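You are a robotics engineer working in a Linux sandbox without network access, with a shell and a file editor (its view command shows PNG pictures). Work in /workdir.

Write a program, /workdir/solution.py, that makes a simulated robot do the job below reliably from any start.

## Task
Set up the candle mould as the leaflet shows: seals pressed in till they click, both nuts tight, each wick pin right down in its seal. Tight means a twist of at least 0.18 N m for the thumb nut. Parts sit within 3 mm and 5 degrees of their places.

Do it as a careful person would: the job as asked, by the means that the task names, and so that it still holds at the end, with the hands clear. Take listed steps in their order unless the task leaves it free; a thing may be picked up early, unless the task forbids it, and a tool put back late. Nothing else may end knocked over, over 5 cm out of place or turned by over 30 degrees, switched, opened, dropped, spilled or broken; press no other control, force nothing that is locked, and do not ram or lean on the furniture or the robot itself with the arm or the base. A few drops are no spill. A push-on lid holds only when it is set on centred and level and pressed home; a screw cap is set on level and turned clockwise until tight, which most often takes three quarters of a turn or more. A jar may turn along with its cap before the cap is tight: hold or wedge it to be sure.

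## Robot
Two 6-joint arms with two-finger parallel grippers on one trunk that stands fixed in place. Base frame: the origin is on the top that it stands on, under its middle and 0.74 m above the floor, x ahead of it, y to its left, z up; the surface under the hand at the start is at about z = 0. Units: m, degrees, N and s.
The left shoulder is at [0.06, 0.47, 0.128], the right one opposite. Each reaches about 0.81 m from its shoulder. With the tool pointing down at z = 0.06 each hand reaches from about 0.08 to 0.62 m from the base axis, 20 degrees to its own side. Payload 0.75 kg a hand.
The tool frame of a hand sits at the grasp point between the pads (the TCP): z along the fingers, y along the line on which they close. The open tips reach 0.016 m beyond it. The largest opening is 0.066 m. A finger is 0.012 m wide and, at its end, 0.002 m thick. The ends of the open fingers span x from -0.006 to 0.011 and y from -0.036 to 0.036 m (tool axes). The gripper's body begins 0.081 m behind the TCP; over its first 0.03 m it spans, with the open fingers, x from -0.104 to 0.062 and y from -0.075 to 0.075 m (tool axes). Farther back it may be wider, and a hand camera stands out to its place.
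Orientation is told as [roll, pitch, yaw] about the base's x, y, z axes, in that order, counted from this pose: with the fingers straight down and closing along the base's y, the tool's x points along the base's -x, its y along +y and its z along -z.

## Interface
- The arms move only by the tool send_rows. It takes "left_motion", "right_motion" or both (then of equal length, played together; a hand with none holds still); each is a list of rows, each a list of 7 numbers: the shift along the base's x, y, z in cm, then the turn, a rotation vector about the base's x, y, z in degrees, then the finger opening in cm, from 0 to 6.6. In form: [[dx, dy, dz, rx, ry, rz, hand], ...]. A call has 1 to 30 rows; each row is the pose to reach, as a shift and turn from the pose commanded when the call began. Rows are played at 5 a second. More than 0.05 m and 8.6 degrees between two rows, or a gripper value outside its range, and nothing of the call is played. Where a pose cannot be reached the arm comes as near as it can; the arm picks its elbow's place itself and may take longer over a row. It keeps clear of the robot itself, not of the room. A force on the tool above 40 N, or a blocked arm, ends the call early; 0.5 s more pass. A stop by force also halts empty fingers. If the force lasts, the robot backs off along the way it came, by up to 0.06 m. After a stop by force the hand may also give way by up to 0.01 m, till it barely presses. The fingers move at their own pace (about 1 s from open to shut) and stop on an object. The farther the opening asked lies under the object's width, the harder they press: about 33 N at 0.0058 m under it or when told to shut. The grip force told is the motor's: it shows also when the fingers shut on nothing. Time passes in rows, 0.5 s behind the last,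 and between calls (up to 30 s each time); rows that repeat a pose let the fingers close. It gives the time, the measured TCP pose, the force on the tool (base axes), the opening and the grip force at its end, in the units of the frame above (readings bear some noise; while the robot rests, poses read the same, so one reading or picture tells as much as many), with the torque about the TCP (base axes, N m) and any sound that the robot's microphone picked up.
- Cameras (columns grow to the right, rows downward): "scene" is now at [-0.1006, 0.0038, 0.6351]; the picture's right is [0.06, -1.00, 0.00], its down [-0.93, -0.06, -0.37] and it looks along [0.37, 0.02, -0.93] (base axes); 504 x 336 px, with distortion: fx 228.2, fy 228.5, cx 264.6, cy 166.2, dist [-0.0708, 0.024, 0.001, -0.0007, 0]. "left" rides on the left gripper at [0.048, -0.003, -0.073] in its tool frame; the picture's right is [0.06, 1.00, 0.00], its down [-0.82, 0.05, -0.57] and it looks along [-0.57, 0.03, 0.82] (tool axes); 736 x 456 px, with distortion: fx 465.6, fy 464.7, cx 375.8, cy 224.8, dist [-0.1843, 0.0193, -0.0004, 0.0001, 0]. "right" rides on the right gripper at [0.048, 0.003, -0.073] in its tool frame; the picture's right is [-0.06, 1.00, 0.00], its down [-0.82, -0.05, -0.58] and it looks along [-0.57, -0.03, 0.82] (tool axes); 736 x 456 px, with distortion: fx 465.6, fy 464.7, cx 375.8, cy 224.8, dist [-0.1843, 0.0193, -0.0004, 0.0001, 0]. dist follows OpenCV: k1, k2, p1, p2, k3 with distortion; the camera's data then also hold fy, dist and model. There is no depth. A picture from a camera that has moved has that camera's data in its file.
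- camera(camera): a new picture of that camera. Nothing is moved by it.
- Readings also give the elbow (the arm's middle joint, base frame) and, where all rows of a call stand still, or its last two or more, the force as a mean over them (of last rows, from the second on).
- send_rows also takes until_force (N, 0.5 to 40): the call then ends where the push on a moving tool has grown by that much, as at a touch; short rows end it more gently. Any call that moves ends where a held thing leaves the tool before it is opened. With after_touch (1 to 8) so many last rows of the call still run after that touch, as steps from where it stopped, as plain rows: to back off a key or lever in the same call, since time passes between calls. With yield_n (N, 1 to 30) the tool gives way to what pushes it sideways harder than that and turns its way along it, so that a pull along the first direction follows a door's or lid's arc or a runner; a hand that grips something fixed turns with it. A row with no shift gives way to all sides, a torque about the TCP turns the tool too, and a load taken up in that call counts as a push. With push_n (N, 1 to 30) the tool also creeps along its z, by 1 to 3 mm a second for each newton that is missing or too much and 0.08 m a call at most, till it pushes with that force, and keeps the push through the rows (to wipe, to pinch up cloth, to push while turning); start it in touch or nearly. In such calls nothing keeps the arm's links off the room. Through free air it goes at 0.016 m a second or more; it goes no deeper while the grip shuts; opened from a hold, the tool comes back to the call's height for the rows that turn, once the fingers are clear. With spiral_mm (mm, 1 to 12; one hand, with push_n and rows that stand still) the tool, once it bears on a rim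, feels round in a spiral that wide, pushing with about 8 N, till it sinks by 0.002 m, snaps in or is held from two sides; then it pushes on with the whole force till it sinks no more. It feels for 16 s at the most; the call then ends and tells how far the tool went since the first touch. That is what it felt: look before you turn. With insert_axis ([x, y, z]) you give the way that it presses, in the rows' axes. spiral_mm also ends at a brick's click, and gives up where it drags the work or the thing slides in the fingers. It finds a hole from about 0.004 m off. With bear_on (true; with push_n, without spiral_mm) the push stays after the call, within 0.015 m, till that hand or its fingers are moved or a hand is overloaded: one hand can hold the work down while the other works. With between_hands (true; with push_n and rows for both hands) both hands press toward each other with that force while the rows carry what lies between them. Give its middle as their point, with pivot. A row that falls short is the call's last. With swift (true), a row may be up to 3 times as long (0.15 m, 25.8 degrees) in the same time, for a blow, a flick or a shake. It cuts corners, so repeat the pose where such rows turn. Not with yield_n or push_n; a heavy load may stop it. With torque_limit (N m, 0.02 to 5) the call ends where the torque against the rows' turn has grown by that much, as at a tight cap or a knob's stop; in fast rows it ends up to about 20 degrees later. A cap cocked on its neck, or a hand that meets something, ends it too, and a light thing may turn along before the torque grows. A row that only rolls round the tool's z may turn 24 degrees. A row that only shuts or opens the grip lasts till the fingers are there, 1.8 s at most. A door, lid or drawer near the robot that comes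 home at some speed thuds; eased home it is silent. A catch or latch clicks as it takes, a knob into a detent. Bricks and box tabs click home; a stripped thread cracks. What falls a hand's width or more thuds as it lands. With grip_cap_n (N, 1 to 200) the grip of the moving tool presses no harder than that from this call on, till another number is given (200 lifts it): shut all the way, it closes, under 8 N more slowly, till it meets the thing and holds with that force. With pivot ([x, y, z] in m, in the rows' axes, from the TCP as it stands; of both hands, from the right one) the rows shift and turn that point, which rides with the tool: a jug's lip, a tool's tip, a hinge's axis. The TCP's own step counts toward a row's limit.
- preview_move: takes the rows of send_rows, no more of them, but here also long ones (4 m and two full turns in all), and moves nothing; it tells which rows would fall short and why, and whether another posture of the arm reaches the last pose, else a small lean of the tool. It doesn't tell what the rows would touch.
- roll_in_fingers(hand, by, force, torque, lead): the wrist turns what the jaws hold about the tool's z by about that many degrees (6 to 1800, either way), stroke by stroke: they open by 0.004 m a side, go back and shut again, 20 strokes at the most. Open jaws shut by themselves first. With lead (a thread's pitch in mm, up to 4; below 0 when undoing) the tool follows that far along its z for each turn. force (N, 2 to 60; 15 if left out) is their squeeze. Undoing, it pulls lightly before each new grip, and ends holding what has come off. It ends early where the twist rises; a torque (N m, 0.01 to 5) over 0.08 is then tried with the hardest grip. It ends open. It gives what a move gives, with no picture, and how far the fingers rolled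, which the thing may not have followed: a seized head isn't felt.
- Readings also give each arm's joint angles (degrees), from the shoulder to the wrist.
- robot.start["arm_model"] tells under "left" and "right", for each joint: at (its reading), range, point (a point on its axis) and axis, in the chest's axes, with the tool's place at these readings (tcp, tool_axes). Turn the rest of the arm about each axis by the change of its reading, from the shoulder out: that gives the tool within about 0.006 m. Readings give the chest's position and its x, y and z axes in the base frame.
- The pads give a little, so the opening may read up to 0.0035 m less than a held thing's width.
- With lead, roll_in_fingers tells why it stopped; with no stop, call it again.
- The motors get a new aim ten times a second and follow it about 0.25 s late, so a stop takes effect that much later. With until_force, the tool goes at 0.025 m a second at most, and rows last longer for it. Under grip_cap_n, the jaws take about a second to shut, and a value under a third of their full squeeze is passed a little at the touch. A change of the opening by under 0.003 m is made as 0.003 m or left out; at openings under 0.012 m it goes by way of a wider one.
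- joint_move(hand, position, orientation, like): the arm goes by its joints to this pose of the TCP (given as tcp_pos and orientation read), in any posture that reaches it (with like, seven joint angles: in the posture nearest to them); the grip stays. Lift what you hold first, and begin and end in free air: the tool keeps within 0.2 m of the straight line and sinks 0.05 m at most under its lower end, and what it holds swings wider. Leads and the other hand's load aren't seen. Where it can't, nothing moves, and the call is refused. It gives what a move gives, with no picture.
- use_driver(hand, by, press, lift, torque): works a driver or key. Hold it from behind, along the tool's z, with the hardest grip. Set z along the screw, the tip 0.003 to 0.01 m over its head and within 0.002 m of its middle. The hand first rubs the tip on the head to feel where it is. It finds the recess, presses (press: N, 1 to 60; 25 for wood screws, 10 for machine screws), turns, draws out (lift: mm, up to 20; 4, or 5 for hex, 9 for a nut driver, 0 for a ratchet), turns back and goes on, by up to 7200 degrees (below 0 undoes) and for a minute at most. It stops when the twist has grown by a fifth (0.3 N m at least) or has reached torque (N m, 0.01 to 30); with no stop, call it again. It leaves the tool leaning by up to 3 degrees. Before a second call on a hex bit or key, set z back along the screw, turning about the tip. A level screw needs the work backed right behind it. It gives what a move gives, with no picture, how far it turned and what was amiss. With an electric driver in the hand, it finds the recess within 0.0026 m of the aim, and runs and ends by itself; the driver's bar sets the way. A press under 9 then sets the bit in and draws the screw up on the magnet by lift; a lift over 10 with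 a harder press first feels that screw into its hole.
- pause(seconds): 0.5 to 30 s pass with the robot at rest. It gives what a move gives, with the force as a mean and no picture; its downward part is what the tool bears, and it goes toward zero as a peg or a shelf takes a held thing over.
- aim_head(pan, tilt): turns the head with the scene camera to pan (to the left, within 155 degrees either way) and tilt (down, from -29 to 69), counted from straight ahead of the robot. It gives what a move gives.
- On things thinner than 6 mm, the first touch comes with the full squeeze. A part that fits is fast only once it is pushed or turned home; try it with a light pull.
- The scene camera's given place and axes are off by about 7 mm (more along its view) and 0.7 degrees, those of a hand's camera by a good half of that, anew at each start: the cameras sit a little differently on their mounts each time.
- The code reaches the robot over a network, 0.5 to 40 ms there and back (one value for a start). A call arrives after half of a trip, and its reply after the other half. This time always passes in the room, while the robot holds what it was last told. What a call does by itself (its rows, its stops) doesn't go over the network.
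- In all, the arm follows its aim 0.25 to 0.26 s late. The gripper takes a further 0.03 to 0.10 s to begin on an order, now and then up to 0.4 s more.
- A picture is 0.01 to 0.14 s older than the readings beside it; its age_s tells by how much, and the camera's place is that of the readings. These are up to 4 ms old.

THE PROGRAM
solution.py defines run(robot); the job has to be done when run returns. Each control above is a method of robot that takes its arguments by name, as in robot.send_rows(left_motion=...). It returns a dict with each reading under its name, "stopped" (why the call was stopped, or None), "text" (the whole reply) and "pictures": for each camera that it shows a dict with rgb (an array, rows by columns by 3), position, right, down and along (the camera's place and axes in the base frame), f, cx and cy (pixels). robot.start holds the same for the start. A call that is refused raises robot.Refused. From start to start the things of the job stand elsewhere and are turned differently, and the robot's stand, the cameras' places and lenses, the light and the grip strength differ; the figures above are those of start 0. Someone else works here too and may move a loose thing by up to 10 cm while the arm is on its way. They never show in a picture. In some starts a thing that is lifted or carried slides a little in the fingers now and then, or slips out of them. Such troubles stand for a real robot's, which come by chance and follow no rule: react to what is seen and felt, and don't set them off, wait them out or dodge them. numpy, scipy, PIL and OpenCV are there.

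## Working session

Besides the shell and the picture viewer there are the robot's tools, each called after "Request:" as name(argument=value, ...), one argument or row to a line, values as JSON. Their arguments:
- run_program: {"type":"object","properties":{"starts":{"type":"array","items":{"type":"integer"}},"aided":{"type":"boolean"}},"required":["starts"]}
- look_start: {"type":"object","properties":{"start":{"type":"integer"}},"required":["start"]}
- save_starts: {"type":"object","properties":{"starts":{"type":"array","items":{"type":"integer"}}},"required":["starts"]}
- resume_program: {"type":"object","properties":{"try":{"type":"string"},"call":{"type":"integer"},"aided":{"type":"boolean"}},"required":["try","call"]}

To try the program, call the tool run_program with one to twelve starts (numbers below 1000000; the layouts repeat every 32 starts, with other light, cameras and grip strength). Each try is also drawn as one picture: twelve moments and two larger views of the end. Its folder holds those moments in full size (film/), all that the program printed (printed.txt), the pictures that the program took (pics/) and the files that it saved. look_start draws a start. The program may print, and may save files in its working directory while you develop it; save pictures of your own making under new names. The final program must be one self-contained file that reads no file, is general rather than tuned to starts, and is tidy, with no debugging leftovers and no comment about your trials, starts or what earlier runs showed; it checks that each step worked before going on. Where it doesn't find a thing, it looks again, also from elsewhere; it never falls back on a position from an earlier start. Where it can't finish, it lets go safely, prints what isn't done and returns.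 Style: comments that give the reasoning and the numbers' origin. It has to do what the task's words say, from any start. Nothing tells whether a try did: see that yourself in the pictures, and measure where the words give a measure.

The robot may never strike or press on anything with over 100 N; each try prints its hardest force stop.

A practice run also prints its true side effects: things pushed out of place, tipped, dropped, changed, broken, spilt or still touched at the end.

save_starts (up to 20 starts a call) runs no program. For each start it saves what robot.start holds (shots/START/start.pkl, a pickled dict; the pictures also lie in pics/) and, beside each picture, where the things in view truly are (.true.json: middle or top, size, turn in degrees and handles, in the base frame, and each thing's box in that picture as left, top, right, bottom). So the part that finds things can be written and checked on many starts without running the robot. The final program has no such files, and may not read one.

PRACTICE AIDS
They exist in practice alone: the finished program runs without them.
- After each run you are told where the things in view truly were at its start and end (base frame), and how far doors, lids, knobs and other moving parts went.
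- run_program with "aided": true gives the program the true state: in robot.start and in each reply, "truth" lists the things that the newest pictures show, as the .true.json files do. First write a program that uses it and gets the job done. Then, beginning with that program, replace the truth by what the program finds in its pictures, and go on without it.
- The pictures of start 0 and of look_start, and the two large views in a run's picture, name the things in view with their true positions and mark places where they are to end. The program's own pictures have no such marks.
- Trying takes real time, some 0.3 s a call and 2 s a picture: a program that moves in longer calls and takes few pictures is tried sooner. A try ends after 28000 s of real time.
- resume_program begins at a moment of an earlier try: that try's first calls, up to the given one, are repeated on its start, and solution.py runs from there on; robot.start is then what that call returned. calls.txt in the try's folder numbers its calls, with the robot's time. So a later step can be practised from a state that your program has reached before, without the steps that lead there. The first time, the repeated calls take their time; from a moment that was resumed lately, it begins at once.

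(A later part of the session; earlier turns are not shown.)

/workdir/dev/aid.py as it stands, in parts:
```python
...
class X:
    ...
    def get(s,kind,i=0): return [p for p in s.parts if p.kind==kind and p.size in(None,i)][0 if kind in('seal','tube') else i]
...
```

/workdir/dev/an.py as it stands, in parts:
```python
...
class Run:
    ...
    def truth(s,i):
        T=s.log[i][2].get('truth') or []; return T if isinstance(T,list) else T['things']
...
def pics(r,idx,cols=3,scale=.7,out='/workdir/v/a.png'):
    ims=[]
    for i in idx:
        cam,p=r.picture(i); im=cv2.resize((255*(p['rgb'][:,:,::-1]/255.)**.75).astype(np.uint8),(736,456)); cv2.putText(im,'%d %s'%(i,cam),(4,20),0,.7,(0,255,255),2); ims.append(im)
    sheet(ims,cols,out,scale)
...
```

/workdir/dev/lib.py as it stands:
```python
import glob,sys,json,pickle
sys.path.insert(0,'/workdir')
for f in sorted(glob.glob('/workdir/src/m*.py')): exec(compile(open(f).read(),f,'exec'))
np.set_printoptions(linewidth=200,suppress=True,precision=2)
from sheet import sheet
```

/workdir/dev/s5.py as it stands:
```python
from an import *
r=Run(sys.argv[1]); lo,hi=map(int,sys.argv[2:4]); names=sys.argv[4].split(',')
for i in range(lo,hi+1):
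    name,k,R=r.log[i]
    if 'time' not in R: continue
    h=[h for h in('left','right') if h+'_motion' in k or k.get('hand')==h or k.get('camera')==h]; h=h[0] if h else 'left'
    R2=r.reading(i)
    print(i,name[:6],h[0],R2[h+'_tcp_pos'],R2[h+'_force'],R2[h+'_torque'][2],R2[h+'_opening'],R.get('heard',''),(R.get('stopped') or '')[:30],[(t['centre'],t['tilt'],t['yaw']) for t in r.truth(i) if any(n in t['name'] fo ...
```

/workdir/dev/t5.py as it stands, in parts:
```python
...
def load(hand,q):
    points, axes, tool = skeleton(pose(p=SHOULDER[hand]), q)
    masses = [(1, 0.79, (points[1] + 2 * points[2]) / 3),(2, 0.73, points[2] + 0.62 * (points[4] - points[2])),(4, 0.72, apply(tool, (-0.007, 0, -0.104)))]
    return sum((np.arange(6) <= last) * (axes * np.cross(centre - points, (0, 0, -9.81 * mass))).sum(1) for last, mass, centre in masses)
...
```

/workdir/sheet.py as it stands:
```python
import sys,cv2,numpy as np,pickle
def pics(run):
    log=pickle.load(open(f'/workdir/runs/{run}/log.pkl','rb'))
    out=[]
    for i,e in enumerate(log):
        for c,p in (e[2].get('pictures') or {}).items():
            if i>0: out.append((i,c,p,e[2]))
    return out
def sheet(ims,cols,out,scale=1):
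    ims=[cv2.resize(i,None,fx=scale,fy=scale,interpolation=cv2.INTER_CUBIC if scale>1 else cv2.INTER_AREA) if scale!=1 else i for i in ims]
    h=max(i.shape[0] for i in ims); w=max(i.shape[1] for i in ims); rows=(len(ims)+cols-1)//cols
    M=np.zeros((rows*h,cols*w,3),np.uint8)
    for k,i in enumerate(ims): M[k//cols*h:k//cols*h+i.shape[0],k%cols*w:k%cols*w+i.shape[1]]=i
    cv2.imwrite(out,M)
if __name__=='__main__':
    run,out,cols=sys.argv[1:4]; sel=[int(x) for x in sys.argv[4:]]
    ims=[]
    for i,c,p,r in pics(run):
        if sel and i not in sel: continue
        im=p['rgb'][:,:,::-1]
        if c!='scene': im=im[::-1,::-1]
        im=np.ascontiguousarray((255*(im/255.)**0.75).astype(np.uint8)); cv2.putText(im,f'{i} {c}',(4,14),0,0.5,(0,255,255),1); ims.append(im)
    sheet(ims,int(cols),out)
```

```bash
cd /workdir/dev && python3 an.py 027_start12 380 393 find,settle | cut -c1-700 | head -3;  python3 an.py 027_start12 470 999 find,settle,stroke,mould | cut -c1-420 | head -60; python3 s5.py 027_start12 314 322 nut | cut -c1-200
```

```text
380 713s wrench -38 0.08; 381 714s wrench -36 0.07; 382 715s wrench -34 0.10; 383 716s wrench -32 0.14; 384 717s wrench -30 0.12; 385 718s wrench -28 0.11; 386 719s wrench -27 0.35; 391 725s mould (1.2 -0.5 1.5|-0.1 -0.0 -1.0) sup 0.54 n 218
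391 725s seated nut sup 0.77 n 75 (-0.1 0.6 -0.9|-0.0 0.0 0.0)
== 393 725s plan nut cost 8.6 False right 0 [0.2  0.01 0.  ]
496 928s wrench -147 0.12; 497 929s wrench -145 0.13; 498 930s wrench -143 0.11; 499 931s wrench -141 0.16; 500 932s wrench -139 0.13; 501 933s wrench -137 0.12; 502 934s wrench -135 0.14; 503 935s wrench -134 0.16; 504 936s wrench -131 0.15; 505 937s wrench -129 0.15; 506 938s wrench -127 0.18; 507 939s wrench -125 0.20; 508 940s wrench -123 0.17; 509 940s wrench -121 0.18; 510 941s wrench -119 0.16; 511 942s wrench
== 582 1020s plan pin cost 1.1 True left -60 [ 0.3  -0.08  0.04]
585 1027s measure pin flip 0 sup 0.87 n 33 moved (-0.9 0.7 0.3|0.0 -0.0 0.0) err [-0.9 -0.9 -0.3] tilt 0.0/1
591 1037s grip pin short 1.6 F 33
596 1052s grasp sup 0.91 n 42 (0.5 -0.6 -1.0|0.0 -0.4 0.0) err [-0.1 -1.   1.7] tilt 0.6/2
596 1052s grasp sup 0.87 n 42 (-0.7 -0.6 1.4|0.1 -3.6 0.2) err [ 0.9  0.5 -0.5] tilt 2.7/2
596 1052s local sup 0.80 n 73 (1.6 0.5 -0.3|-0.0 0.0 0.1)
601 1061s stage 91 (0.5 -1.2 6.5|-0.3 1.1 1.2) [0.3, 1.4, 3.6] 
== 603 1062s plan pin cost 0.7 True left -60 [ 0.3  -0.08  0.04]
605 1064s grasp sup 0.88 n 42 (0.0 -0.0 0.0|-0.1 -0.1 -0.1) err [ 0.2 -0.5  1.2] tilt 1.2/1
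605 1064s grasp sup 0.90 n 42 (-1.0 0.0 1.8|0.0 -2.4 0.0) err [ 0.9  0.6 -0.5] tilt 1.6/1
605 1064s local sup 0.80 n 67 (1.5 0.7 -0.2|-0.0 0.0 0.1)
610 1072s stage 91 (1.3 -1.3 8.8|-0.6 0.8 1.2) [7.5, -10.6, -0.1] 
== 616 1085s plan pin cost 0.7 True left -60 [ 0.3  -0.08  0.04]
618 1089s grasp sup 0.89 n 41 (-0.3 -0.0 -0.1|-0.0 -0.1 -0.1) err [ 0.5 -0.4  1.8] tilt 1.1/1
618 1089s grasp sup 0.88 n 42 (-1.3 0.1 1.7|0.0 -2.2 0.0) err [1.  0.5 0.2] tilt 1.4/1
618 1089s local sup 0.79 n 69 (1.5 0.7 -0.0|-0.0 0.0 -0.0)
623 1098s stage 91 (1.1 -1.1 8.6|-0.7 0.8 1.2) [12.2, -14.9, 2.5] 
== 625 1100s plan pin cost 0.7 True left -60 [ 0.3  -0.08  0.04]
627 1101s grasp sup 0.89 n 41 (-0.0 0.0 0.1|-0.0 -0.1 -0.1) err [ 0.6 -0.4  1.7] tilt 0.9/1
627 1101s grasp sup 0.87 n 42 (-0.6 0.0 1.2|-0.0 -1.4 -0.0) err [1.  0.2 0.8] tilt 0.8/1
627 1101s local sup 0.80 n 68 (1.5 0.6 -0.2|-0.0 0.0 -0.0)
632 1110s stage 91 (1.2 -1.6 -1.0|0.0 1.2 1.1) [8.0, -7.8, 4.3] 
633 1112s stage 69 (0.5 -0.4 9.7|-0.6 0.8 0.9) [12.4, -14.2, 1.5] 
== 639 1126s plan pin cost 0.6 True left -60 [ 0.3  -0.08  0.04]
641 1130s grasp sup 0.86 n 41 (-0.0 -0.0 -0.6|0.0 -0.2 0.0) err [-0.  -1.7  1.8] tilt 0.8/2
641 1130s grasp sup 0.85 n 42 (-1.6 0.1 2.2|0.1 -4.0 0.2) err [ 1.1  0.2 -0.7] tilt 3.1/2
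641 1130s local sup 0.78 n 63 (1.3 0.5 -0.2|-0.0 0.0 -0.2)
646 1139s stage 91 (1.0 -2.3 4.6|-0.5 0.9 1.1) [4.3, -4.7, 4.1] 
== 648 1141s plan pin cost 0.7 True left -60 [ 0.3  -0.08  0.04]
650 1142s grasp sup 0.88 n 41 (-0.1 -0.0 0.3|0.1 -0.1 0.2) err [-0.  -1.2  1.6] tilt 1.0/1
650 1142s grasp sup 0.89 n 43 (-1.4 0.1 2.6|0.2 -2.9 0.4) err [ 0.8  0.1 -0.4] tilt 1.9/1
650 1142s local sup 0.80 n 67 (1.4 0.5 -0.1|-0.0 0.0 -0.0)
655 1151s stage 91 (0.4 -0.8 10.3|-0.7 0.8 1.2) [11.3, -14.0, 3.7] 
== 661 1163s plan pin cost 0.7 True left -60 [ 0.3  -0.08  0.04]
663 1168s grasp sup 0.89 n 41 (-0.3 0.0 -0.0|-0.0 -0.1 -0.1) err [-0.4 -0.5  1.6] tilt 1.2/2
663 1168s grasp sup 0.90 n 42 (-1.1 0.1 1.4|-0.0 -1.8 -0.0) err [0.1 0.3 0.3] tilt 0.9/2
663 1168s local sup 0.80 n 62 (1.0 0.4 -0.1|-0.0 0.0 -0.1)
668 1177s stage 91 (0.3 -0.8 10.0|-0.5 0.9 1.1) [11.2, -15.5, 3.3] 
== 670 1178s plan pin cost 0.7 True left -60 [ 0.3  -0.08  0.04]
672 1180s grasp sup 0.88 n 41 (-0.1 0.0 0.1|-0.0 -0.1 -0.1) err [ 0.4 -1.3  1.3] tilt 1.2/2
672 1180s grasp sup 0.89 n 42 (-1.3 0.0 2.5|-0.0 -3.0 -0.0) err [ 1.2  0.1 -0.8] tilt 2.2/2
672 1180s local sup 0.77 n 65 (1.2 0.0 -0.2|-0.0 0.0 -0.2)
677 1188s stage 91 (1.2 -1.6 4.2|-0.2 1.0 1.0) [4.0, -2.3, 5.0] 
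== 683 1201s plan pin cost 0.7 True left -60 [ 0.3  -0.08  0.04]
685 1206s grasp sup 0.89 n 41 (-0.1 -0.1 -0.5|-0.0 -0.2 -0.1) err [ 0.4 -1.7  1.6] tilt 0.9/2
685 1206s grasp sup 0.92 n 42 (-1.4 0.0 2.0|0.0 -3.4 0.1) err [ 1.3 -0.1 -0.5] tilt 2.6/2
685 1206s local sup 0.80 n 65 (1.2 0.4 -0.2|-0.0 0.0 -0.1)
690 1214s stage 91 (0.7 -1.9 4.1|-0.3 1.1 0.9) [4.3, -3.5, 4.2] 
== 692 1216s plan pin cost 0.7 True left -60 [ 0.3  -0.08  0.04]
694 1217s grasp sup 0.89 n 41 (-0.2 0.0 0.5|0.0 -0.0 0.0) err [-0.4 -1.   2. ] tilt 1.0/1
694 1217s grasp sup 0.91 n 43 (-1.3 0.1 2.5|0.1 -2.4 0.1) err [0.3 0.1 0.2] tilt 1.6/1
694 1217s local sup 0.77 n 66 (1.2 0.0 -0.2|-0.0 0.0 -0.1)
699 1226s stage 91 (1.2 -2.0 5.1|-0.2 1.4 1.5) [-0.6, 0.1, 2.2] 
314 send_r r [0.2972, -0.1237, 0.1788] [0.1, 1.8, -3.5] 0.05 0.0264   [([0.304, -0.128, 0.164], 1, -27.0), ([0.537, -0.264, 0.008], 0, -35.0)]
315 send_r r [0.2975, -0.1241, 0.1692] [2.7, 2.0, 6.4] 0.05 0.0264   [([0.305, -0.128, 0.155], 0, -28.0), ([0.537, -0.264, 0.008], 0, -35.0)]
316 send_r r [0.297, -0.1251, 0.1643] [2.2, 1.9, 4.2] 0.06 0.0268   [([0.305, -0.128, 0.154], 0, -173.0), ([0.537, -0.264, 0.008], 0, -35.0)]
317 send_r r [0.297, -0.1251, 0.1643] [2.6, 1.6, 4.5] 0.03 0.0268   [([0.305, -0.128, 0.154], 0, -173.0), ([0.537, -0.264, 0.008], 0, -35.0)]
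318 send_r r [0.297, -0.1252, 0.1646] [0.1, -0.8, -14.2] 0.03 0.0268   [([0.305, -0.128, 0.154], 0, -173.0), ([0.537, -0.264, 0.008], 0, -35.0)]
319 send_r r [0.297, -0.1251, 0.1642] [1.9, 3.7, 10.8] 0.02 0.0268   [([0.305, -0.128, 0.154], 0, -173.0), ([0.537, -0.264, 0.008], 0, -35.0)]
320 send_r r [0.297, -0.1251, 0.1643] [0.6, 1.3, 6.4] 0.03 0.0268   [([0.305, -0.128, 0.154], 0, -173.0), ([0.537, -0.264, 0.008], 0, -35.0)]
321 send_r r [0.2965, -0.1259, 0.1626] [-2.4, -2.5, 0.6] 0.03 0.0348   [([0.305, -0.128, 0.154], 0, -173.0), ([0.537, -0.264, 0.008], 0, -35.0)]
322 send_r r [0.2965, -0.1267, 0.1599] [-1.3, -0.7, 1.4] -0.02 0.0348   [([0.305, -0.128, 0.154], 0, -173.0), ([0.537, -0.264, 0.008], 0, -35.0)]
```

```bash
cd /workdir/dev && python3 s5.py 027_start12 464 500 nut,bridge | cut -c1-220 | awk 'NR<22||NR%4==0'; python3 s5.py 027_start12 510 516 nut | cut -c1-200;  python3 s5.py 027_start12 560 576 nut | cut -c1-200| awk 'NR%2==0'; python3 - <<'E'
from an import *
r=Run('027_start12'); pics(r,[596,585,282,429],2,1)
E
```

```text
464 send_r l [0.304, 0.0668, 0.167] [6.4, -10.0, -0.3] 0.06 0.0264   [([0.305, -0.031, 0.132], 1, -90.0), ([0.304, -0.128, 0.146], 0, 109.0), ([0.305, 0.068, 0.151], 0, -142.0)]
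465 send_r l [0.3039, 0.0668, 0.167] [6.6, -10.0, 0.8] 0.03 0.0364   [([0.305, -0.031, 0.132], 1, -90.0), ([0.304, -0.128, 0.146], 0, 109.0), ([0.305, 0.068, 0.151], 0, -142.0)]
466 send_r l [0.3029, 0.0677, 0.1675] [0.7, -0.8, -3.9] 0.01 0.0364   [([0.305, -0.031, 0.132], 1, -90.0), ([0.304, -0.128, 0.146], 0, 109.0), ([0.305, 0.068, 0.151], 0, -142.0)]
467 send_r l [0.3025, 0.0672, 0.1678] [0.8, -1.4, -2.1] 0.02 0.0364   [([0.305, -0.031, 0.132], 1, -90.0), ([0.304, -0.128, 0.146], 0, 109.0), ([0.305, 0.068, 0.151], 0, -142.0)]
468 send_r l [0.3044, 0.0673, 0.1663] [5.3, -9.9, 2.8] 0.04 0.0364   [([0.305, -0.031, 0.132], 1, -90.0), ([0.304, -0.128, 0.146], 0, 109.0), ([0.305, 0.068, 0.151], 0, -142.0)]
469 send_r l [0.3047, 0.0657, 0.169] [1.4, -1.5, -3.6] 0.04 0.0364   [([0.305, -0.031, 0.132], 1, -90.0), ([0.304, -0.128, 0.146], 0, 109.0), ([0.305, 0.068, 0.151], 0, -142.0)]
470 send_r l [0.3035, 0.0668, 0.1659] [7.5, -11.6, 2.6] 0.02 0.0364   [([0.305, -0.031, 0.132], 1, -90.0), ([0.304, -0.128, 0.146], 0, 109.0), ([0.305, 0.068, 0.151], 0, -142.0)]
471 send_r l [0.3038, 0.0669, 0.1659] [6.1, -10.0, 0.8] -0.02 0.0268   [([0.305, -0.031, 0.132], 1, -90.0), ([0.304, -0.128, 0.146], 0, 109.0), ([0.305, 0.068, 0.151], 0, -142.0)]
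472 send_r l [0.3037, 0.0671, 0.1655] [-3.3, 5.6, -4.0] 0.09 0.0268   [([0.305, -0.031, 0.132], 1, -90.0), ([0.304, -0.128, 0.146], 0, 109.0), ([0.305, 0.068, 0.15], 0, 65.0)]
473 send_r l [0.3037, 0.0668, 0.1649] [5.8, -9.3, 1.2] 0.04 0.0268 pop  [([0.305, -0.031, 0.132], 1, -90.0), ([0.304, -0.128, 0.146], 0, 109.0), ([0.305, 0.068, 0.15], 0, -89.0)]
474 send_r l [0.3037, 0.0668, 0.165] [4.3, -7.9, 1.8] 0.03 0.036   [([0.305, -0.031, 0.132], 1, -90.0), ([0.304, -0.128, 0.146], 0, 109.0), ([0.305, 0.068, 0.15], 0, -89.0)]
475 send_r l [0.304, 0.0679, 0.1661] [-3.0, 5.2, -5.7] -0.03 0.036   [([0.305, -0.031, 0.132], 1, -90.0), ([0.304, -0.128, 0.146], 0, 109.0), ([0.305, 0.068, 0.15], 0, -89.0)]
476 send_r l [0.303, 0.067, 0.1664] [3.9, -6.8, 1.8] -0.02 0.036   [([0.305, -0.031, 0.132], 1, -90.0), ([0.304, -0.128, 0.146], 0, 109.0), ([0.305, 0.068, 0.15], 0, -89.0)]
477 send_r l [0.3038, 0.0661, 0.1662] [-5.5, 10.7, -2.6] 0.04 0.036   [([0.305, -0.031, 0.132], 1, -90.0), ([0.304, -0.128, 0.146], 0, 109.0), ([0.305, 0.068, 0.15], 0, -89.0)]
478 send_r l [0.3037, 0.0661, 0.1657] [-2.4, 4.7, -1.0] 0.05 0.0268   [([0.305, -0.031, 0.132], 1, -90.0), ([0.304, -0.128, 0.146], 0, 109.0), ([0.305, 0.068, 0.15], 0, -89.0)]
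479 send_r l [0.3033, 0.0673, 0.1651] [-6.5, 11.6, -0.3] 0.05 0.0268   [([0.305, -0.031, 0.132], 1, -90.0), ([0.304, -0.128, 0.146], 0, 109.0), ([0.305, 0.068, 0.149], 0, 118.0)]
480 send_r l [0.3042, 0.0666, 0.1646] [0.1, 0.5, 2.4] 0.04 0.0268   [([0.305, -0.031, 0.131], 1, -90.0), ([0.304, -0.128, 0.146], 0, 109.0), ([0.305, 0.068, 0.149], 0, -36.0)]
481 send_r l [0.3045, 0.0659, 0.1655] [-2.4, 4.7, 0.5] 0.03 0.036   [([0.305, -0.031, 0.131], 1, -90.0), ([0.304, -0.128, 0.146], 0, 109.0), ([0.305, 0.068, 0.149], 0, -36.0)]
482 send_r l [0.3043, 0.0663, 0.1655] [-1.7, 2.7, 0.5] -0.02 0.036   [([0.305, -0.031, 0.131], 1, -90.0), ([0.304, -0.128, 0.146], 0, 109.0), ([0.305, 0.068, 0.149], 0, -36.0)]
483 send_r l [0.304, 0.0647, 0.1647] [0.7, -1.2, 1.5] 0.0 0.036   [([0.305, -0.031, 0.131], 1, -90.0), ([0.304, -0.128, 0.146], 0, 109.0), ([0.305, 0.068, 0.149], 0, -36.0)]
484 send_r l [0.304, 0.067, 0.1635] [2.5, -5.0, 2.5] 0.04 0.036   [([0.305, -0.031, 0.131], 1, -90.0), ([0.304, -0.128, 0.146], 0, 109.0), ([0.305, 0.068, 0.149], 0, -36.0)]
487 send_r l [0.3038, 0.066, 0.1661] [-5.2, 9.4, 0.2] 0.02 0.0264   [([0.305, -0.031, 0.131], 1, -90.0), ([0.304, -0.128, 0.146], 0, 109.0), ([0.305, 0.068, 0.149], 0, -36.0)]
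491 send_r l [0.3049, 0.0659, 0.1667] [0.5, 0.4, 1.6] 0.0 0.0364   [([0.305, -0.03, 0.131], 0, -90.0), ([0.304, -0.128, 0.146], 0, 110.0), ([0.305, 0.068, 0.148], 0, 17.0)]
495 send_r l [0.3037, 0.0667, 0.1622] [-2.6, 3.1, 0.4] -0.08 0.0264  stopped in row 2 (left hand):  [([0.305, -0.03, 0.131], 0, -90.0), ([0.304, -0.128, 0.146], 0, 110.0), ([0.305, 0.068, 0.148], 0, 12.0)]
499 send_r l [0.3037, 0.0664, 0.1622] [-4.4, 5.9, 0.3] 0.16 0.0264   [([0.305, -0.03, 0.131], 0, -90.0), ([0.304, -0.128, 0.146], 0, 110.0), ([0.305, 0.068, 0.148], 0, 6.0)]
510 send_r l [0.3038, 0.0664, 0.1621] [-0.2, 1.2, -0.9] 0.16 0.0264   [([0.304, -0.128, 0.146], 0, 111.0), ([0.305, 0.068, 0.148], 0, -14.0)]
511 send_r l [0.3038, 0.0664, 0.1621] [-1.7, 1.2, 0.6] 0.18 0.0264   [([0.304, -0.128, 0.146], 0, 111.0), ([0.305, 0.068, 0.148], 0, -15.0)]
512 send_r l [0.3038, 0.0664, 0.1621] [-1.5, 1.7, -0.8] 0.17 0.0264   [([0.304, -0.128, 0.146], 0, 111.0), ([0.305, 0.068, 0.148], 0, -17.0)]
513 send_r l [0.3038, 0.0664, 0.1621] [-1.7, 1.7, -1.2] 0.19 0.0264   [([0.304, -0.128, 0.146], 0, 111.0), ([0.305, 0.068, 0.148], 0, -19.0)]
514 send_r l [0.3038, 0.0664, 0.1621] [-2.1, 4.0, -0.7] 0.15 0.0264 pop  [([0.304, -0.128, 0.146], 0, 111.0), ([0.305, 0.068, 0.148], 0, -21.0)]
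515 send_r l [0.3038, 0.0664, 0.1621] [-2.5, 1.8, 0.2] 0.08 0.0264 snap  [([0.304, -0.128, 0.146], 0, 111.0), ([0.305, 0.068, 0.147], 0, -24.0)]
516 send_r l [0.3038, 0.0664, 0.1621] [-1.6, 3.3, -0.7] 0.08 0.0264   [([0.304, -0.128, 0.146], 0, 111.0), ([0.305, 0.068, 0.148], 0, -26.0)]
561 send_r l [0.3035, 0.0649, 0.1656] [-1.0, 3.0, 0.1] -0.18 0.0264 pop stopped in row 2 (left hand):  [([0.304, -0.128, 0.146], 0, 115.0), ([0.305, 0.068, 0.147], 0, -135.0)]
563 send_r l [0.3035, 0.0649, 0.1656] [1.7, -2.5, 2.6] 0.12 0.0264   [([0.304, -0.128, 0.146], 0, 115.0), ([0.305, 0.068, 0.147], 0, -137.0)]
565 send_r l [0.3034, 0.0649, 0.1656] [-0.2, -1.8, 1.3] 0.21 0.0264   [([0.304, -0.128, 0.146], 0, 115.0), ([0.305, 0.068, 0.147], 0, -140.0)]
567 send_r l [0.3033, 0.0649, 0.1656] [-3.8, 3.8, -0.3] 0.2 0.0264   [([0.304, -0.128, 0.146], 0, 115.0), ([0.305, 0.068, 0.147], 0, -144.0)]
569 send_r l [0.3032, 0.0649, 0.1656] [-3.2, 4.0, 0.2] 0.19 0.0264   [([0.304, -0.128, 0.146], 0, 115.0), ([0.305, 0.068, 0.147], 0, -148.0)]
571 send_r l [0.3032, 0.0649, 0.1656] [0.8, -3.9, 2.2] 0.39 0.0264   [([0.304, -0.128, 0.146], 0, 116.0), ([0.305, 0.068, 0.147], 0, -149.0)]
573 send_r l [0.3032, 0.0649, 0.1656] [-2.4, 3.5, -2.2] 0.01 0.036   [([0.304, -0.128, 0.146], 0, 116.0), ([0.305, 0.068, 0.147], 0, -149.0)]
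575 send_r l [0.3026, 0.4705, 0.33] [8.5, 0.1, 5.4] 0.01 0.036   [([0.304, -0.128, 0.146], 0, 116.0), ([0.305, 0.068, 0.147], 0, -149.0)]
```

View /workdir/v/a.png

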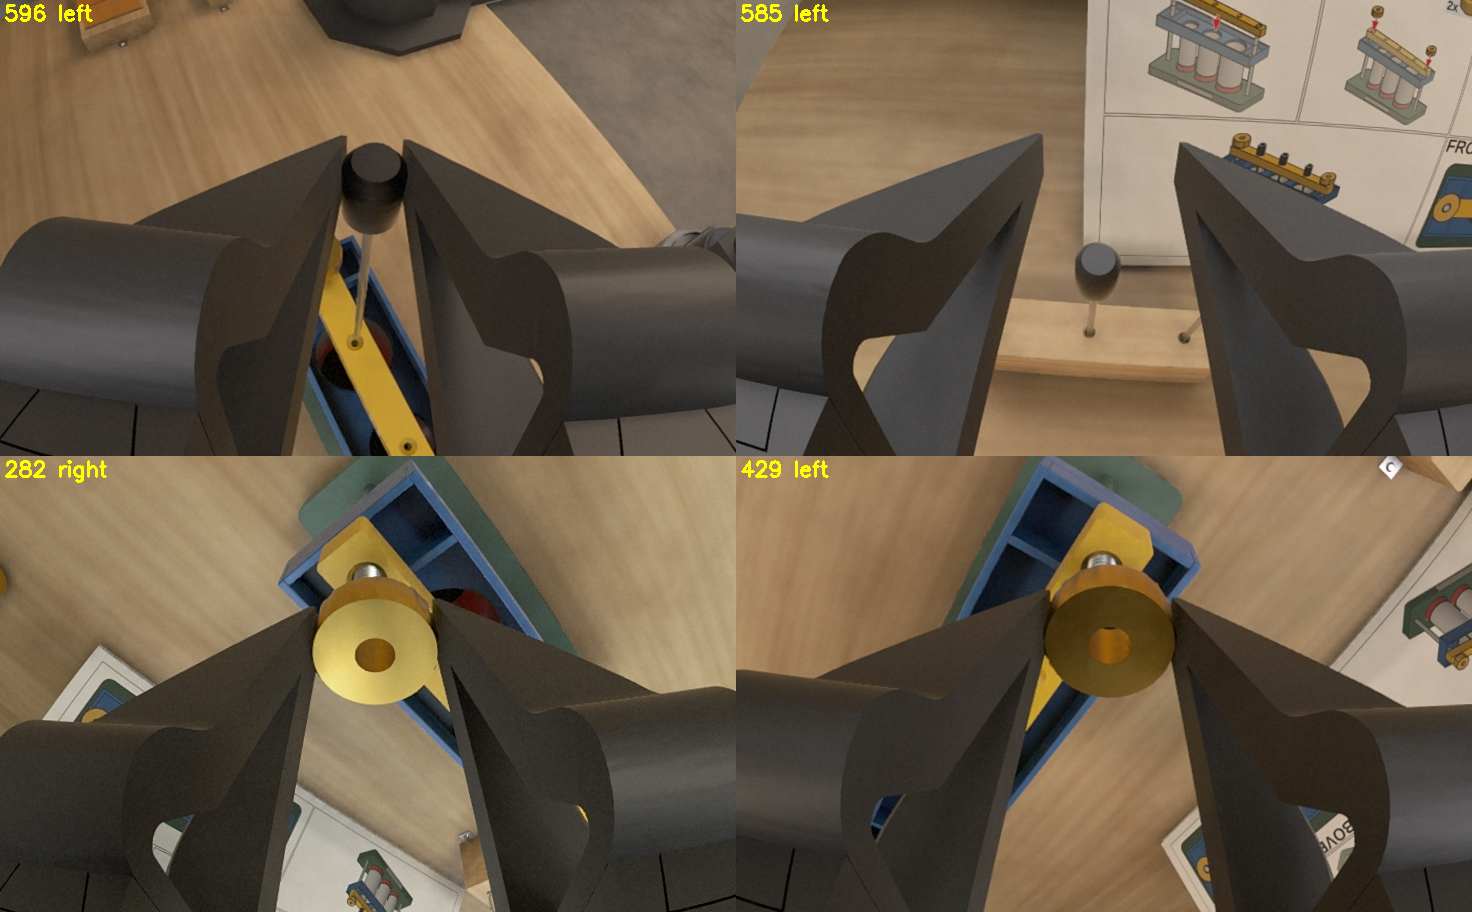

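```bash
cd /workdir/dev && ls ../runs/027_start12 && python3 - <<'E'
from an import *
for name in('027_start12','027_start7'):
  r=Run(name)
  for i,(n,k,R) in enumerate(r.log):
    if R.get('heard') and i>300: print(i,R['heard'],[(t['name'][:9],t['centre'][2],t['tilt'],t['yaw']) for t in r.truth(i) if abs(t['centre'][0]-.305)<.02 and abs(t['centre'][1]-.02)<.2])
r=Run('027_start12')
print([t for t in r.truth(580) if 'nut' in t['name'] or 'seal' in t['name']][:3])
E
python3 an.py 027_start7 255 999 find,settle,stroke | cut -c1-330; python3 an.py 027_start1 290 345 find,settle,stroke | cut -c1-200;  python3 an.py 027_start4 205 240 find,settle | cut -c1-200
```

```text
calls.txt
film
film.png
log.pkl
pics
printed.txt
solution.py
trace.txt
473 pop [('small mou', 0.069, 0, 76.0), ('medium mo', 0.069, 0, -115.0), ('large mou', 0.068, 0, -55.0), ('pouring p', 0.113, 1, -90.0), ('wick brid', 0.132, 1, -90.0), ('small sea', 0.029, 0, -4.0), ('medium se', 0.029, 0, 73.0), ('large sea', 0.028, 0, -140.0), ('thumb nut', 0.146, 0, 109.0), ('thumb nut', 0.15, 0, -89.0), ('mould bas', 0.076, 0, -90.0)]
514 pop [('small mou', 0.069, 0, 76.0), ('medium mo', 0.068, 0, -115.0), ('large mou', 0.068, 0, -56.0), ('pouring p', 0.112, 0, -90.0), ('wick brid', 0.131, 0, -90.0), ('small sea', 0.029, 0, -4.0), ('medium se', 0.028, 0, 73.0), ('large sea', 0.028, 0, -140.0), ('thumb nut', 0.146, 0, 111.0), ('thumb nut', 0.148, 0, -21.0), ('mould bas', 0.076, 0, -90.0)]
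515 snap [('small mou', 0.069, 0, 76.0), ('medium mo', 0.068, 0, -115.0), ('large mou', 0.068, 0, -56.0), ('pouring p', 0.112, 0, -90.0), ('wick brid', 0.131, 0, -90.0), ('small sea', 0.029, 0, -4.0), ('medium se', 0.028, 0, 73.0), ('large sea', 0.028, 0, -140.0), ('thumb nut', 0.146, 0, 111.0), ('thumb nut', 0.147, 0, -24.0), ('mould bas', 0.076, 0, -90.0)]
536 snap [('small mou', 0.069, 0, 76.0), ('medium mo', 0.068, 0, -115.0), ('large mou', 0.068, 0, -56.0), ('pouring p', 0.112, 0, -90.0), ('wick brid', 0.131, 0, -90.0), ('small sea', 0.029, 0, -4.0), ('medium se', 0.028, 0, 73.0), ('large sea', 0.028, 0, -140.0), ('thumb nut', 0.147, 0, 113.0), ('thumb nut', 0.147, 0, -105.0), ('mould bas', 0.076, 0, -90.0)]
537 pop [('small mou', 0.069, 0, 76.0), ('medium mo', 0.068, 0, -115.0), ('large mou', 0.068, 0, -56.0), ('pouring p', 0.112, 0, -90.0), ('wick brid', 0.131, 0, -90.0), ('small sea', 0.029, 0, -4.0), ('medium se', 0.028, 0, 73.0), ('large sea', 0.028, 0, -141.0), ('thumb nut', 0.146, 0, 113.0), ('thumb nut', 0.147, 0, -106.0), ('mould bas', 0.076, 0, -90.0)]
550 snap [('small mou', 0.069, 0, 76.0), ('medium mo', 0.068, 0, -115.0), ('large mou', 0.068, 0, -56.0), ('pouring p', 0.112, 0, -90.0), ('wick brid', 0.131, 0, -90.0), ('small sea', 0.029, 0, -4.0), ('medium se', 0.028, 0, 73.0), ('large sea', 0.028, 0, -141.0), ('thumb nut', 0.147, 0, 114.0), ('thumb nut', 0.147, 0, -131.0), ('mould bas', 0.076, 0, -90.0)]
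551 pop [('small mou', 0.069, 0, 76.0), ('medium mo', 0.068, 0, -115.0), ('large mou', 0.068, 0, -56.0), ('pouring p', 0.112, 0, -90.0), ('wick brid', 0.131, 0, -90.0), ('small sea', 0.029, 0, -4.0), ('medium se', 0.028, 0, 73.0), ('large sea', 0.028, 0, -141.0), ('thumb nut', 0.146, 0, 114.0), ('thumb nut', 0.147, 0, -133.0), ('mould bas', 0.076, 0, -90.0)]
561 pop [('small mou', 0.068, 0, 76.0), ('medium mo', 0.068, 0, -115.0), ('large mou', 0.068, 0, -56.0), ('pouring p', 0.112, 0, -90.0), ('wick brid', 0.131, 0, -90.0), ('small sea', 0.028, 0, -4.0), ('medium se', 0.028, 0, 73.0), ('large sea', 0.028, 0, -141.0), ('thumb nut', 0.146, 0, 115.0), ('thumb nut', 0.147, 0, -135.0), ('mould bas', 0.076, 0, -90.0)]
562 snap [('small mou', 0.068, 0, 76.0), ('medium mo', 0.068, 0, -115.0), ('large mou', 0.068, 0, -56.0), ('pouring p', 0.112, 0, -90.0), ('wick brid', 0.131, 0, -90.0), ('small sea', 0.028, 0, -4.0), ('medium se', 0.028, 0, 73.0), ('large sea', 0.028, 0, -141.0), ('thumb nut', 0.146, 0, 115.0), ('thumb nut', 0.147, 0, -135.0), ('mould bas', 0.076, 0, -90.0)]
321 pop [('small mou', 0.069, 0, -2.0), ('medium mo', 0.069, 0, 107.0), ('large mou', 0.068, 0, -105.0), ('pouring p', 0.112, 0, -89.0), ('wick brid', 0.131, 0, -90.0), ('small sea', 0.029, 0, 57.0), ('medium se', 0.029, 0, -106.0), ('large sea', 0.028, 0, 22.0), ('thumb nut', 0.147, 0, -27.0), ('mould bas', 0.076, 0, -90.0)]
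322 snap [('small mou', 0.069, 0, -2.0), ('medium mo', 0.069, 0, 107.0), ('large mou', 0.068, 0, -105.0), ('pouring p', 0.112, 0, -89.0), ('wick brid', 0.131, 0, -89.0), ('small sea', 0.029, 0, 57.0), ('medium se', 0.029, 0, -106.0), ('large sea', 0.028, 0, 22.0), ('thumb nut', 0.147, 0, -27.0), ('mould bas', 0.076, 0, -90.0)]
[{'name': 'small seal', 'centre': [0.305, 0.026, 0.028], 'size': [0.034, 0.034, 0.027], 'yaw': -4.0, 'tilt': 0, 'foot_top_z': [0.015, 0.042]}, {'name': 'medium seal', 'centre': [0.305, -0.023, 0.028], 'size': [0.042, 0.042, 0.027], 'yaw': 73.0, 'tilt': 0, 'foot_top_z': [0.015, 0.042]}, {'name': 'large seal', 'centre': [0.304, -0.08, 0.028], 'size': [0.05, 0.05, 0.027], 'yaw': -141.0, 'tilt': 0, 'foot_top_z': [0.015, 0.042]}]
255 514s grip nut short 1.1 F 33
258 520s grasp sup 0.70 n 52 (0.4 -0.4 0.1|0.3 0.3 0.0) err [-0.9 -1.2  1.3] tilt 0.8/0
258 520s grasp sup 0.71 n 52 (0.5 -0.4 -0.1|0.0 1.1 0.0) err [-0.9 -1.3  1.5] tilt 1.5/0
258 520s local sup 0.66 n 72 (0.3 1.5 0.6|0.0 -0.0 -0.1)
263 529s stage 0 (0.2 -1.2 -1.7|-0.3 0.2 -0.1) [2.7, 5.9, 15.3] 
264 532s first [-1.3  -5.66 -2.67] [-0.41, 0.07, 0.04]
266 535s pull [-0.1   0.1  -0.09] [10.5, 19.6, -4.6]
330 651s wrench -78 0.09; 331 652s wrench -76 0.09; 332 653s wrench -74 0.10; 333 654s wrench -73 0.12; 334 655s wrench -70 0.10; 335 656s wrench -69 0.13; 336 656s wrench -67 0.13; 337 657s wrench -65 0.15; 338 658s wrench -63 0.13; 339 659s wrench -60 0.10; 340 660s wrench -59 0.09; 341 661s wrench -56 0.13; 342 662s wrench -5
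367 697s seated nut sup 0.72 n 62 (0.3 0.9 -1.2|-0.0 -0.0 -0.0)
367 697s trouble the nut does not sit right
== 370 701s plan nut cost 7.6 True right 0 [ 0.31 -0.03  0.15]
372 705s measure nut flip 0 sup 0.58 n 75 moved (1.0 -1.7 4.2|-0.0 -0.0 -0.0) err [ 0.1 -2.   4. ] tilt 0.0/0
378 715s grip nut short 1.7 F 33
379 717s trouble the right arm was stopped
290 580s mould (-0.5 -4.6 0.4|0.0 0.0 -0.7) sup 0.69 n 201
== 292 584s plan bridge cost 0.5 True right 0 [ 0.31 -0.03  0.12]
294 588s grasp sup 0.91 n 74 (-0.0 -0.0 -0.1|0.0 0.9 -0.1) err [ 0.1 -1.  -0.4] tilt 0.6/1
294 588s grasp sup 0.90 n 75 (0.0 -0.0 -0.1|-0.0 0.9 -0.1) err [ 0.1 -1.1 -0.3] tilt 0.7/1
294 588s local sup 0.99 n 21 (0.7 -0.6 0.5|-0.0 -0.0 -0.0)
295 588s gone 0.56 w 0.03 (-0.6 -0.4 0.0|0.0 -0.0 -0.0)
300 597s stage 21 (0.2 -0.0 -0.6|0.2 -0.0 0.1) [10.6, 18.0, 2.9] 
301 600s stage 0 (0.2 0.4 0.5|0.2 -0.2 0.0) [4.3, 7.9, 18.2] 
306 608s mould (0.2 0.0 0.8|-0.0 -0.1 -0.2) sup 0.51 n 161
306 608s seated bridge sup 0.51 n 77 (-0.1 -1.0 -0.3|0.0 0.0 -0.0)
== 312 608s plan nut cost 1.3 True right 0 [ 0.31 -0.13  0.15]
314 620s measure nut flip 0 sup 0.83 n 75 moved (-0.7 -1.1 1.2|-0.0 -0.0 0.0) err [-0.8 -0.9  1.2] tilt 0.0/0
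320 630s grip nut short 1.4 F 33
323 636s grasp sup 0.66 n 54 (0.1 0.4 0.6|-0.2 0.4 -0.0) err [-0.5 -0.7  0.7] tilt 1.1/1
323 636s grasp sup 0.70 n 52 (0.3 0.5 0.2|-0.3 1.3 -0.0) err [-0.8 -0.9  1.1] tilt 2.0/1
323 636s local sup 0.63 n 63 (-0.0 0.7 0.9|-0.0 0.0 0.0)
325 640s stage 0 (0.4 -0.2 -1.4|-0.1 -0.2 -0.2) [3.0, 2.4, 7.9] 
326 642s first [ 0.22 -2.15 -2.13] [-0.25, 0.19, 0.02]
328 644s pull [0.58 1.56 6.43] [5.3, 5.6, -2.7]
341 672s mould (-0.1 0.3 0.6|0.0 0.1 0.0) sup 0.65 n 233
341 672s seated nut sup 0.32 n 75 (-0.4 0.0 -15.9|0.0 -0.0 -0.0)
344 679s mould (0.4 0.2 0.3|-0.0 0.1 -0.2) sup 0.46 n 231
344 679s seated nut sup 0.28 n 51 (-0.5 -0.5 -16.1|-0.0 -0.0 -0.0)
205 434s stage 0 (-0.3 -0.2 -2.0|0.1 -0.2 -0.3) [-2.0, 4.2, 10.6] 
211 447s mould (-0.1 1.7 -1.3|0.1 -0.1 1.2) sup 0.48 n 173
211 447s seated large tube sup 0.99 n 52 (-1.3 -0.6 -1.8|0.1 -0.2 0.0)
== 213 447s plan pan cost 1.6 True right 0 [ 0.31 -0.03  0.1 ]
215 451s measure pan flip 0 sup 0.89 n 168 moved (0.3 0.4 0.0|0.0 -0.0 -0.0) err [-1.   0.7  0. ] tilt 0.0/0
215 451s measure pan flip 3 sup 0.51 n 166 moved (0.3 0.3 0.2|0.0 0.0 180.0) err [-1.   0.6  0.2] tilt 0.0/0
219 458s grip pan short 0.1 F 33
222 464s grasp sup 0.90 n 116 (0.2 0.5 0.4|0.1 -0.3 0.1) err [-0.2 -0.2  0.6] tilt 0.4/0
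222 464s grasp sup 0.91 n 113 (0.2 0.5 0.4|0.1 -0.3 0.1) err [-0.2 -0.2  0.6] tilt 0.4/0
222 464s local sup 0.00 n 0 (-0.0 0.0 0.0|-0.0 -0.0 -0.0)
223 464s gone 0.58 w 0.08 (-2.4 -0.1 -0.0|0.0 0.0 -1.3)
228 473s stage 43 (0.2 0.4 -1.8|-0.4 0.0 -0.1) [12.1, 20.6, 3.1] 
229 475s stage 21 (-0.4 0.9 16.4|1.5 -0.9 -0.1) [7.0, 11.6, 14.3] 
== 231 477s plan pan cost 1.3 True right 0 [ 0.31 -0.03  0.1 ]
232 479s trouble the right arm was stopped
== 234 481s plan pan cost 4.3 True right 0 [ 0.31 -0.03  0.1 ]
235 482s trouble the right arm was stopped
== 237 484s plan pan cost 7.3 True right 0 [ 0.31 -0.03  0.1 ]
238 486s trouble the right arm was stopped
```

```bash
cd /workdir/dev && python3 - <<'E'
from lib import *
for d in sorted(glob.glob('/workdir/runs/01*')):
    try: L=pickle.load(open(d+'/log.pkl','rb'))
    except Exception as e: continue
    if isinstance(L,tuple): L=L[0]
    rows=[]
    for i,(n,k,R) in enumerate(L):
        T=R.get('truth') or []; T=T if isinstance(T,list) else T['things']
        N=[t for t in T if 'nut' in t['name'] and .14<t['centre'][2]<.1475]
        if N: rows.append((i,n[:4],N[0]['centre'][2],N[0]['yaw'],R['right_torque'][2],R['right_joint angles'][-1],R['right_opening'],[t['centre'][2] for t in T if 'bridge' in t['name']],[t['yaw'] for t in T if 'base' in t['name']],R.get('heard')))
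    if rows:
        print(d,len(rows))
        for r in rows[:70]: print(*r,sep=' ',end=' | ')
        print()
E
```

```text
Traceback (most recent call last):
  File "<stdin>", line 7, in <module>
ValueError: too many values to unpack (expected 3)
```

```bash
cd /workdir/dev && python3 - <<'E'
from lib import *
for d in sorted(glob.glob('/workdir/runs/01*')):
    try: L=pickle.load(open(d+'/log.pkl','rb'))
    except Exception as e: continue
    if isinstance(L,tuple): L=L[0]
    rows=[]
    for i,e in enumerate(L):
        R=[x for x in e if isinstance(x,dict) and 'right_torque' in x]
        if not R: continue
        R=R[0]
        T=R.get('truth') or []; T=T if isinstance(T,list) else T['things']
        N=[t for t in T if 'nut' in t['name'] and .14<t['centre'][2]<.1475]
        if N: rows.append((i,N[0]['centre'][2],int(N[0]['yaw']),R['right_torque'][2],R['right_joint angles'][-1],*[t['yaw'] for t in T if 'base' in t['name']],R.get('heard') or ''))
    if rows:
        print(d,len(rows),[t['centre'] for t in T if 'bridge' in t['name']])
        for r in rows[:50]: print(*r,sep=' ',end='| ')
        print()
E
```

```text
/workdir/runs/017_start3 36 [[0.312, -0.03, 0.133]]
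31 0.147 -57 0.02 -3.6 -90.0 | 32 0.147 154 0.07 150.2 -90.0 | 34 0.147 154 0.06 150.9 -90.0 | 35 0.147 154 0.06 -2.6 -90.0 | 36 0.147 154 -0.02 -156.4 -90.0 | 37 0.147 154 0.02 -156.7 -90.0 | 38 0.147 154 0.03 -156.8 -90.0 | 39 0.147 154 0.02 -156.8 -90.0 | 40 0.147 155 -0.02 -156.7 -90.0 | 41 0.147 102 -0.04 -82.9 -90.0 | 43 0.147 100 0.1 -80.9 -90.0 | 44 0.147 97 0.09 -77.7 -90.0 | 45 0.146 94 0.08 -74.9 -90.0 | 46 0.146 92 0.09 -72.0 -90.0 | 47 0.146 91 0.39 -70.4 -90.0 | 48 0.146 91 0.14 -66.3 -90.0 | 50 0.146 91 0.17 -63.4 -90.0 | 51 0.146 91 0.26 -60.6 -90.0 | 52 0.146 91 0.36 -58.2 -90.0 | 53 0.146 91 0.39 -55.5 -90.0 | 54 0.146 91 0.13 -50.8 -90.0 | 55 0.146 91 0.26 -48.9 -90.0 | 57 0.146 91 0.08 -44.6 -90.0 | 58 0.147 91 0.16 -42.0 -90.0 | 59 0.147 91 0.26 -39.4 -90.0 | 60 0.147 91 0.26 -36.1 -90.0 | 61 0.147 91 0.44 -34.8 -90.0 | 62 0.146 91 0.55 -31.9 -90.0 | 64 0.146 91 0.66 -29.7 -90.0 | 65 0.146 91 0.72 -27.2 -90.0 | 66 0.146 91 0.77 -24.6 -90.0 | 67 0.147 91 0.16 -17.8 -90.0 | 68 0.147 91 0.22 -15.1 -90.0 | 69 0.147 91 0.25 -12.1 -90.0 | 71 0.147 91 0.62 -11.6 -90.0 | 72 0.147 91 0.87 -10.0 -90.0 | 
```

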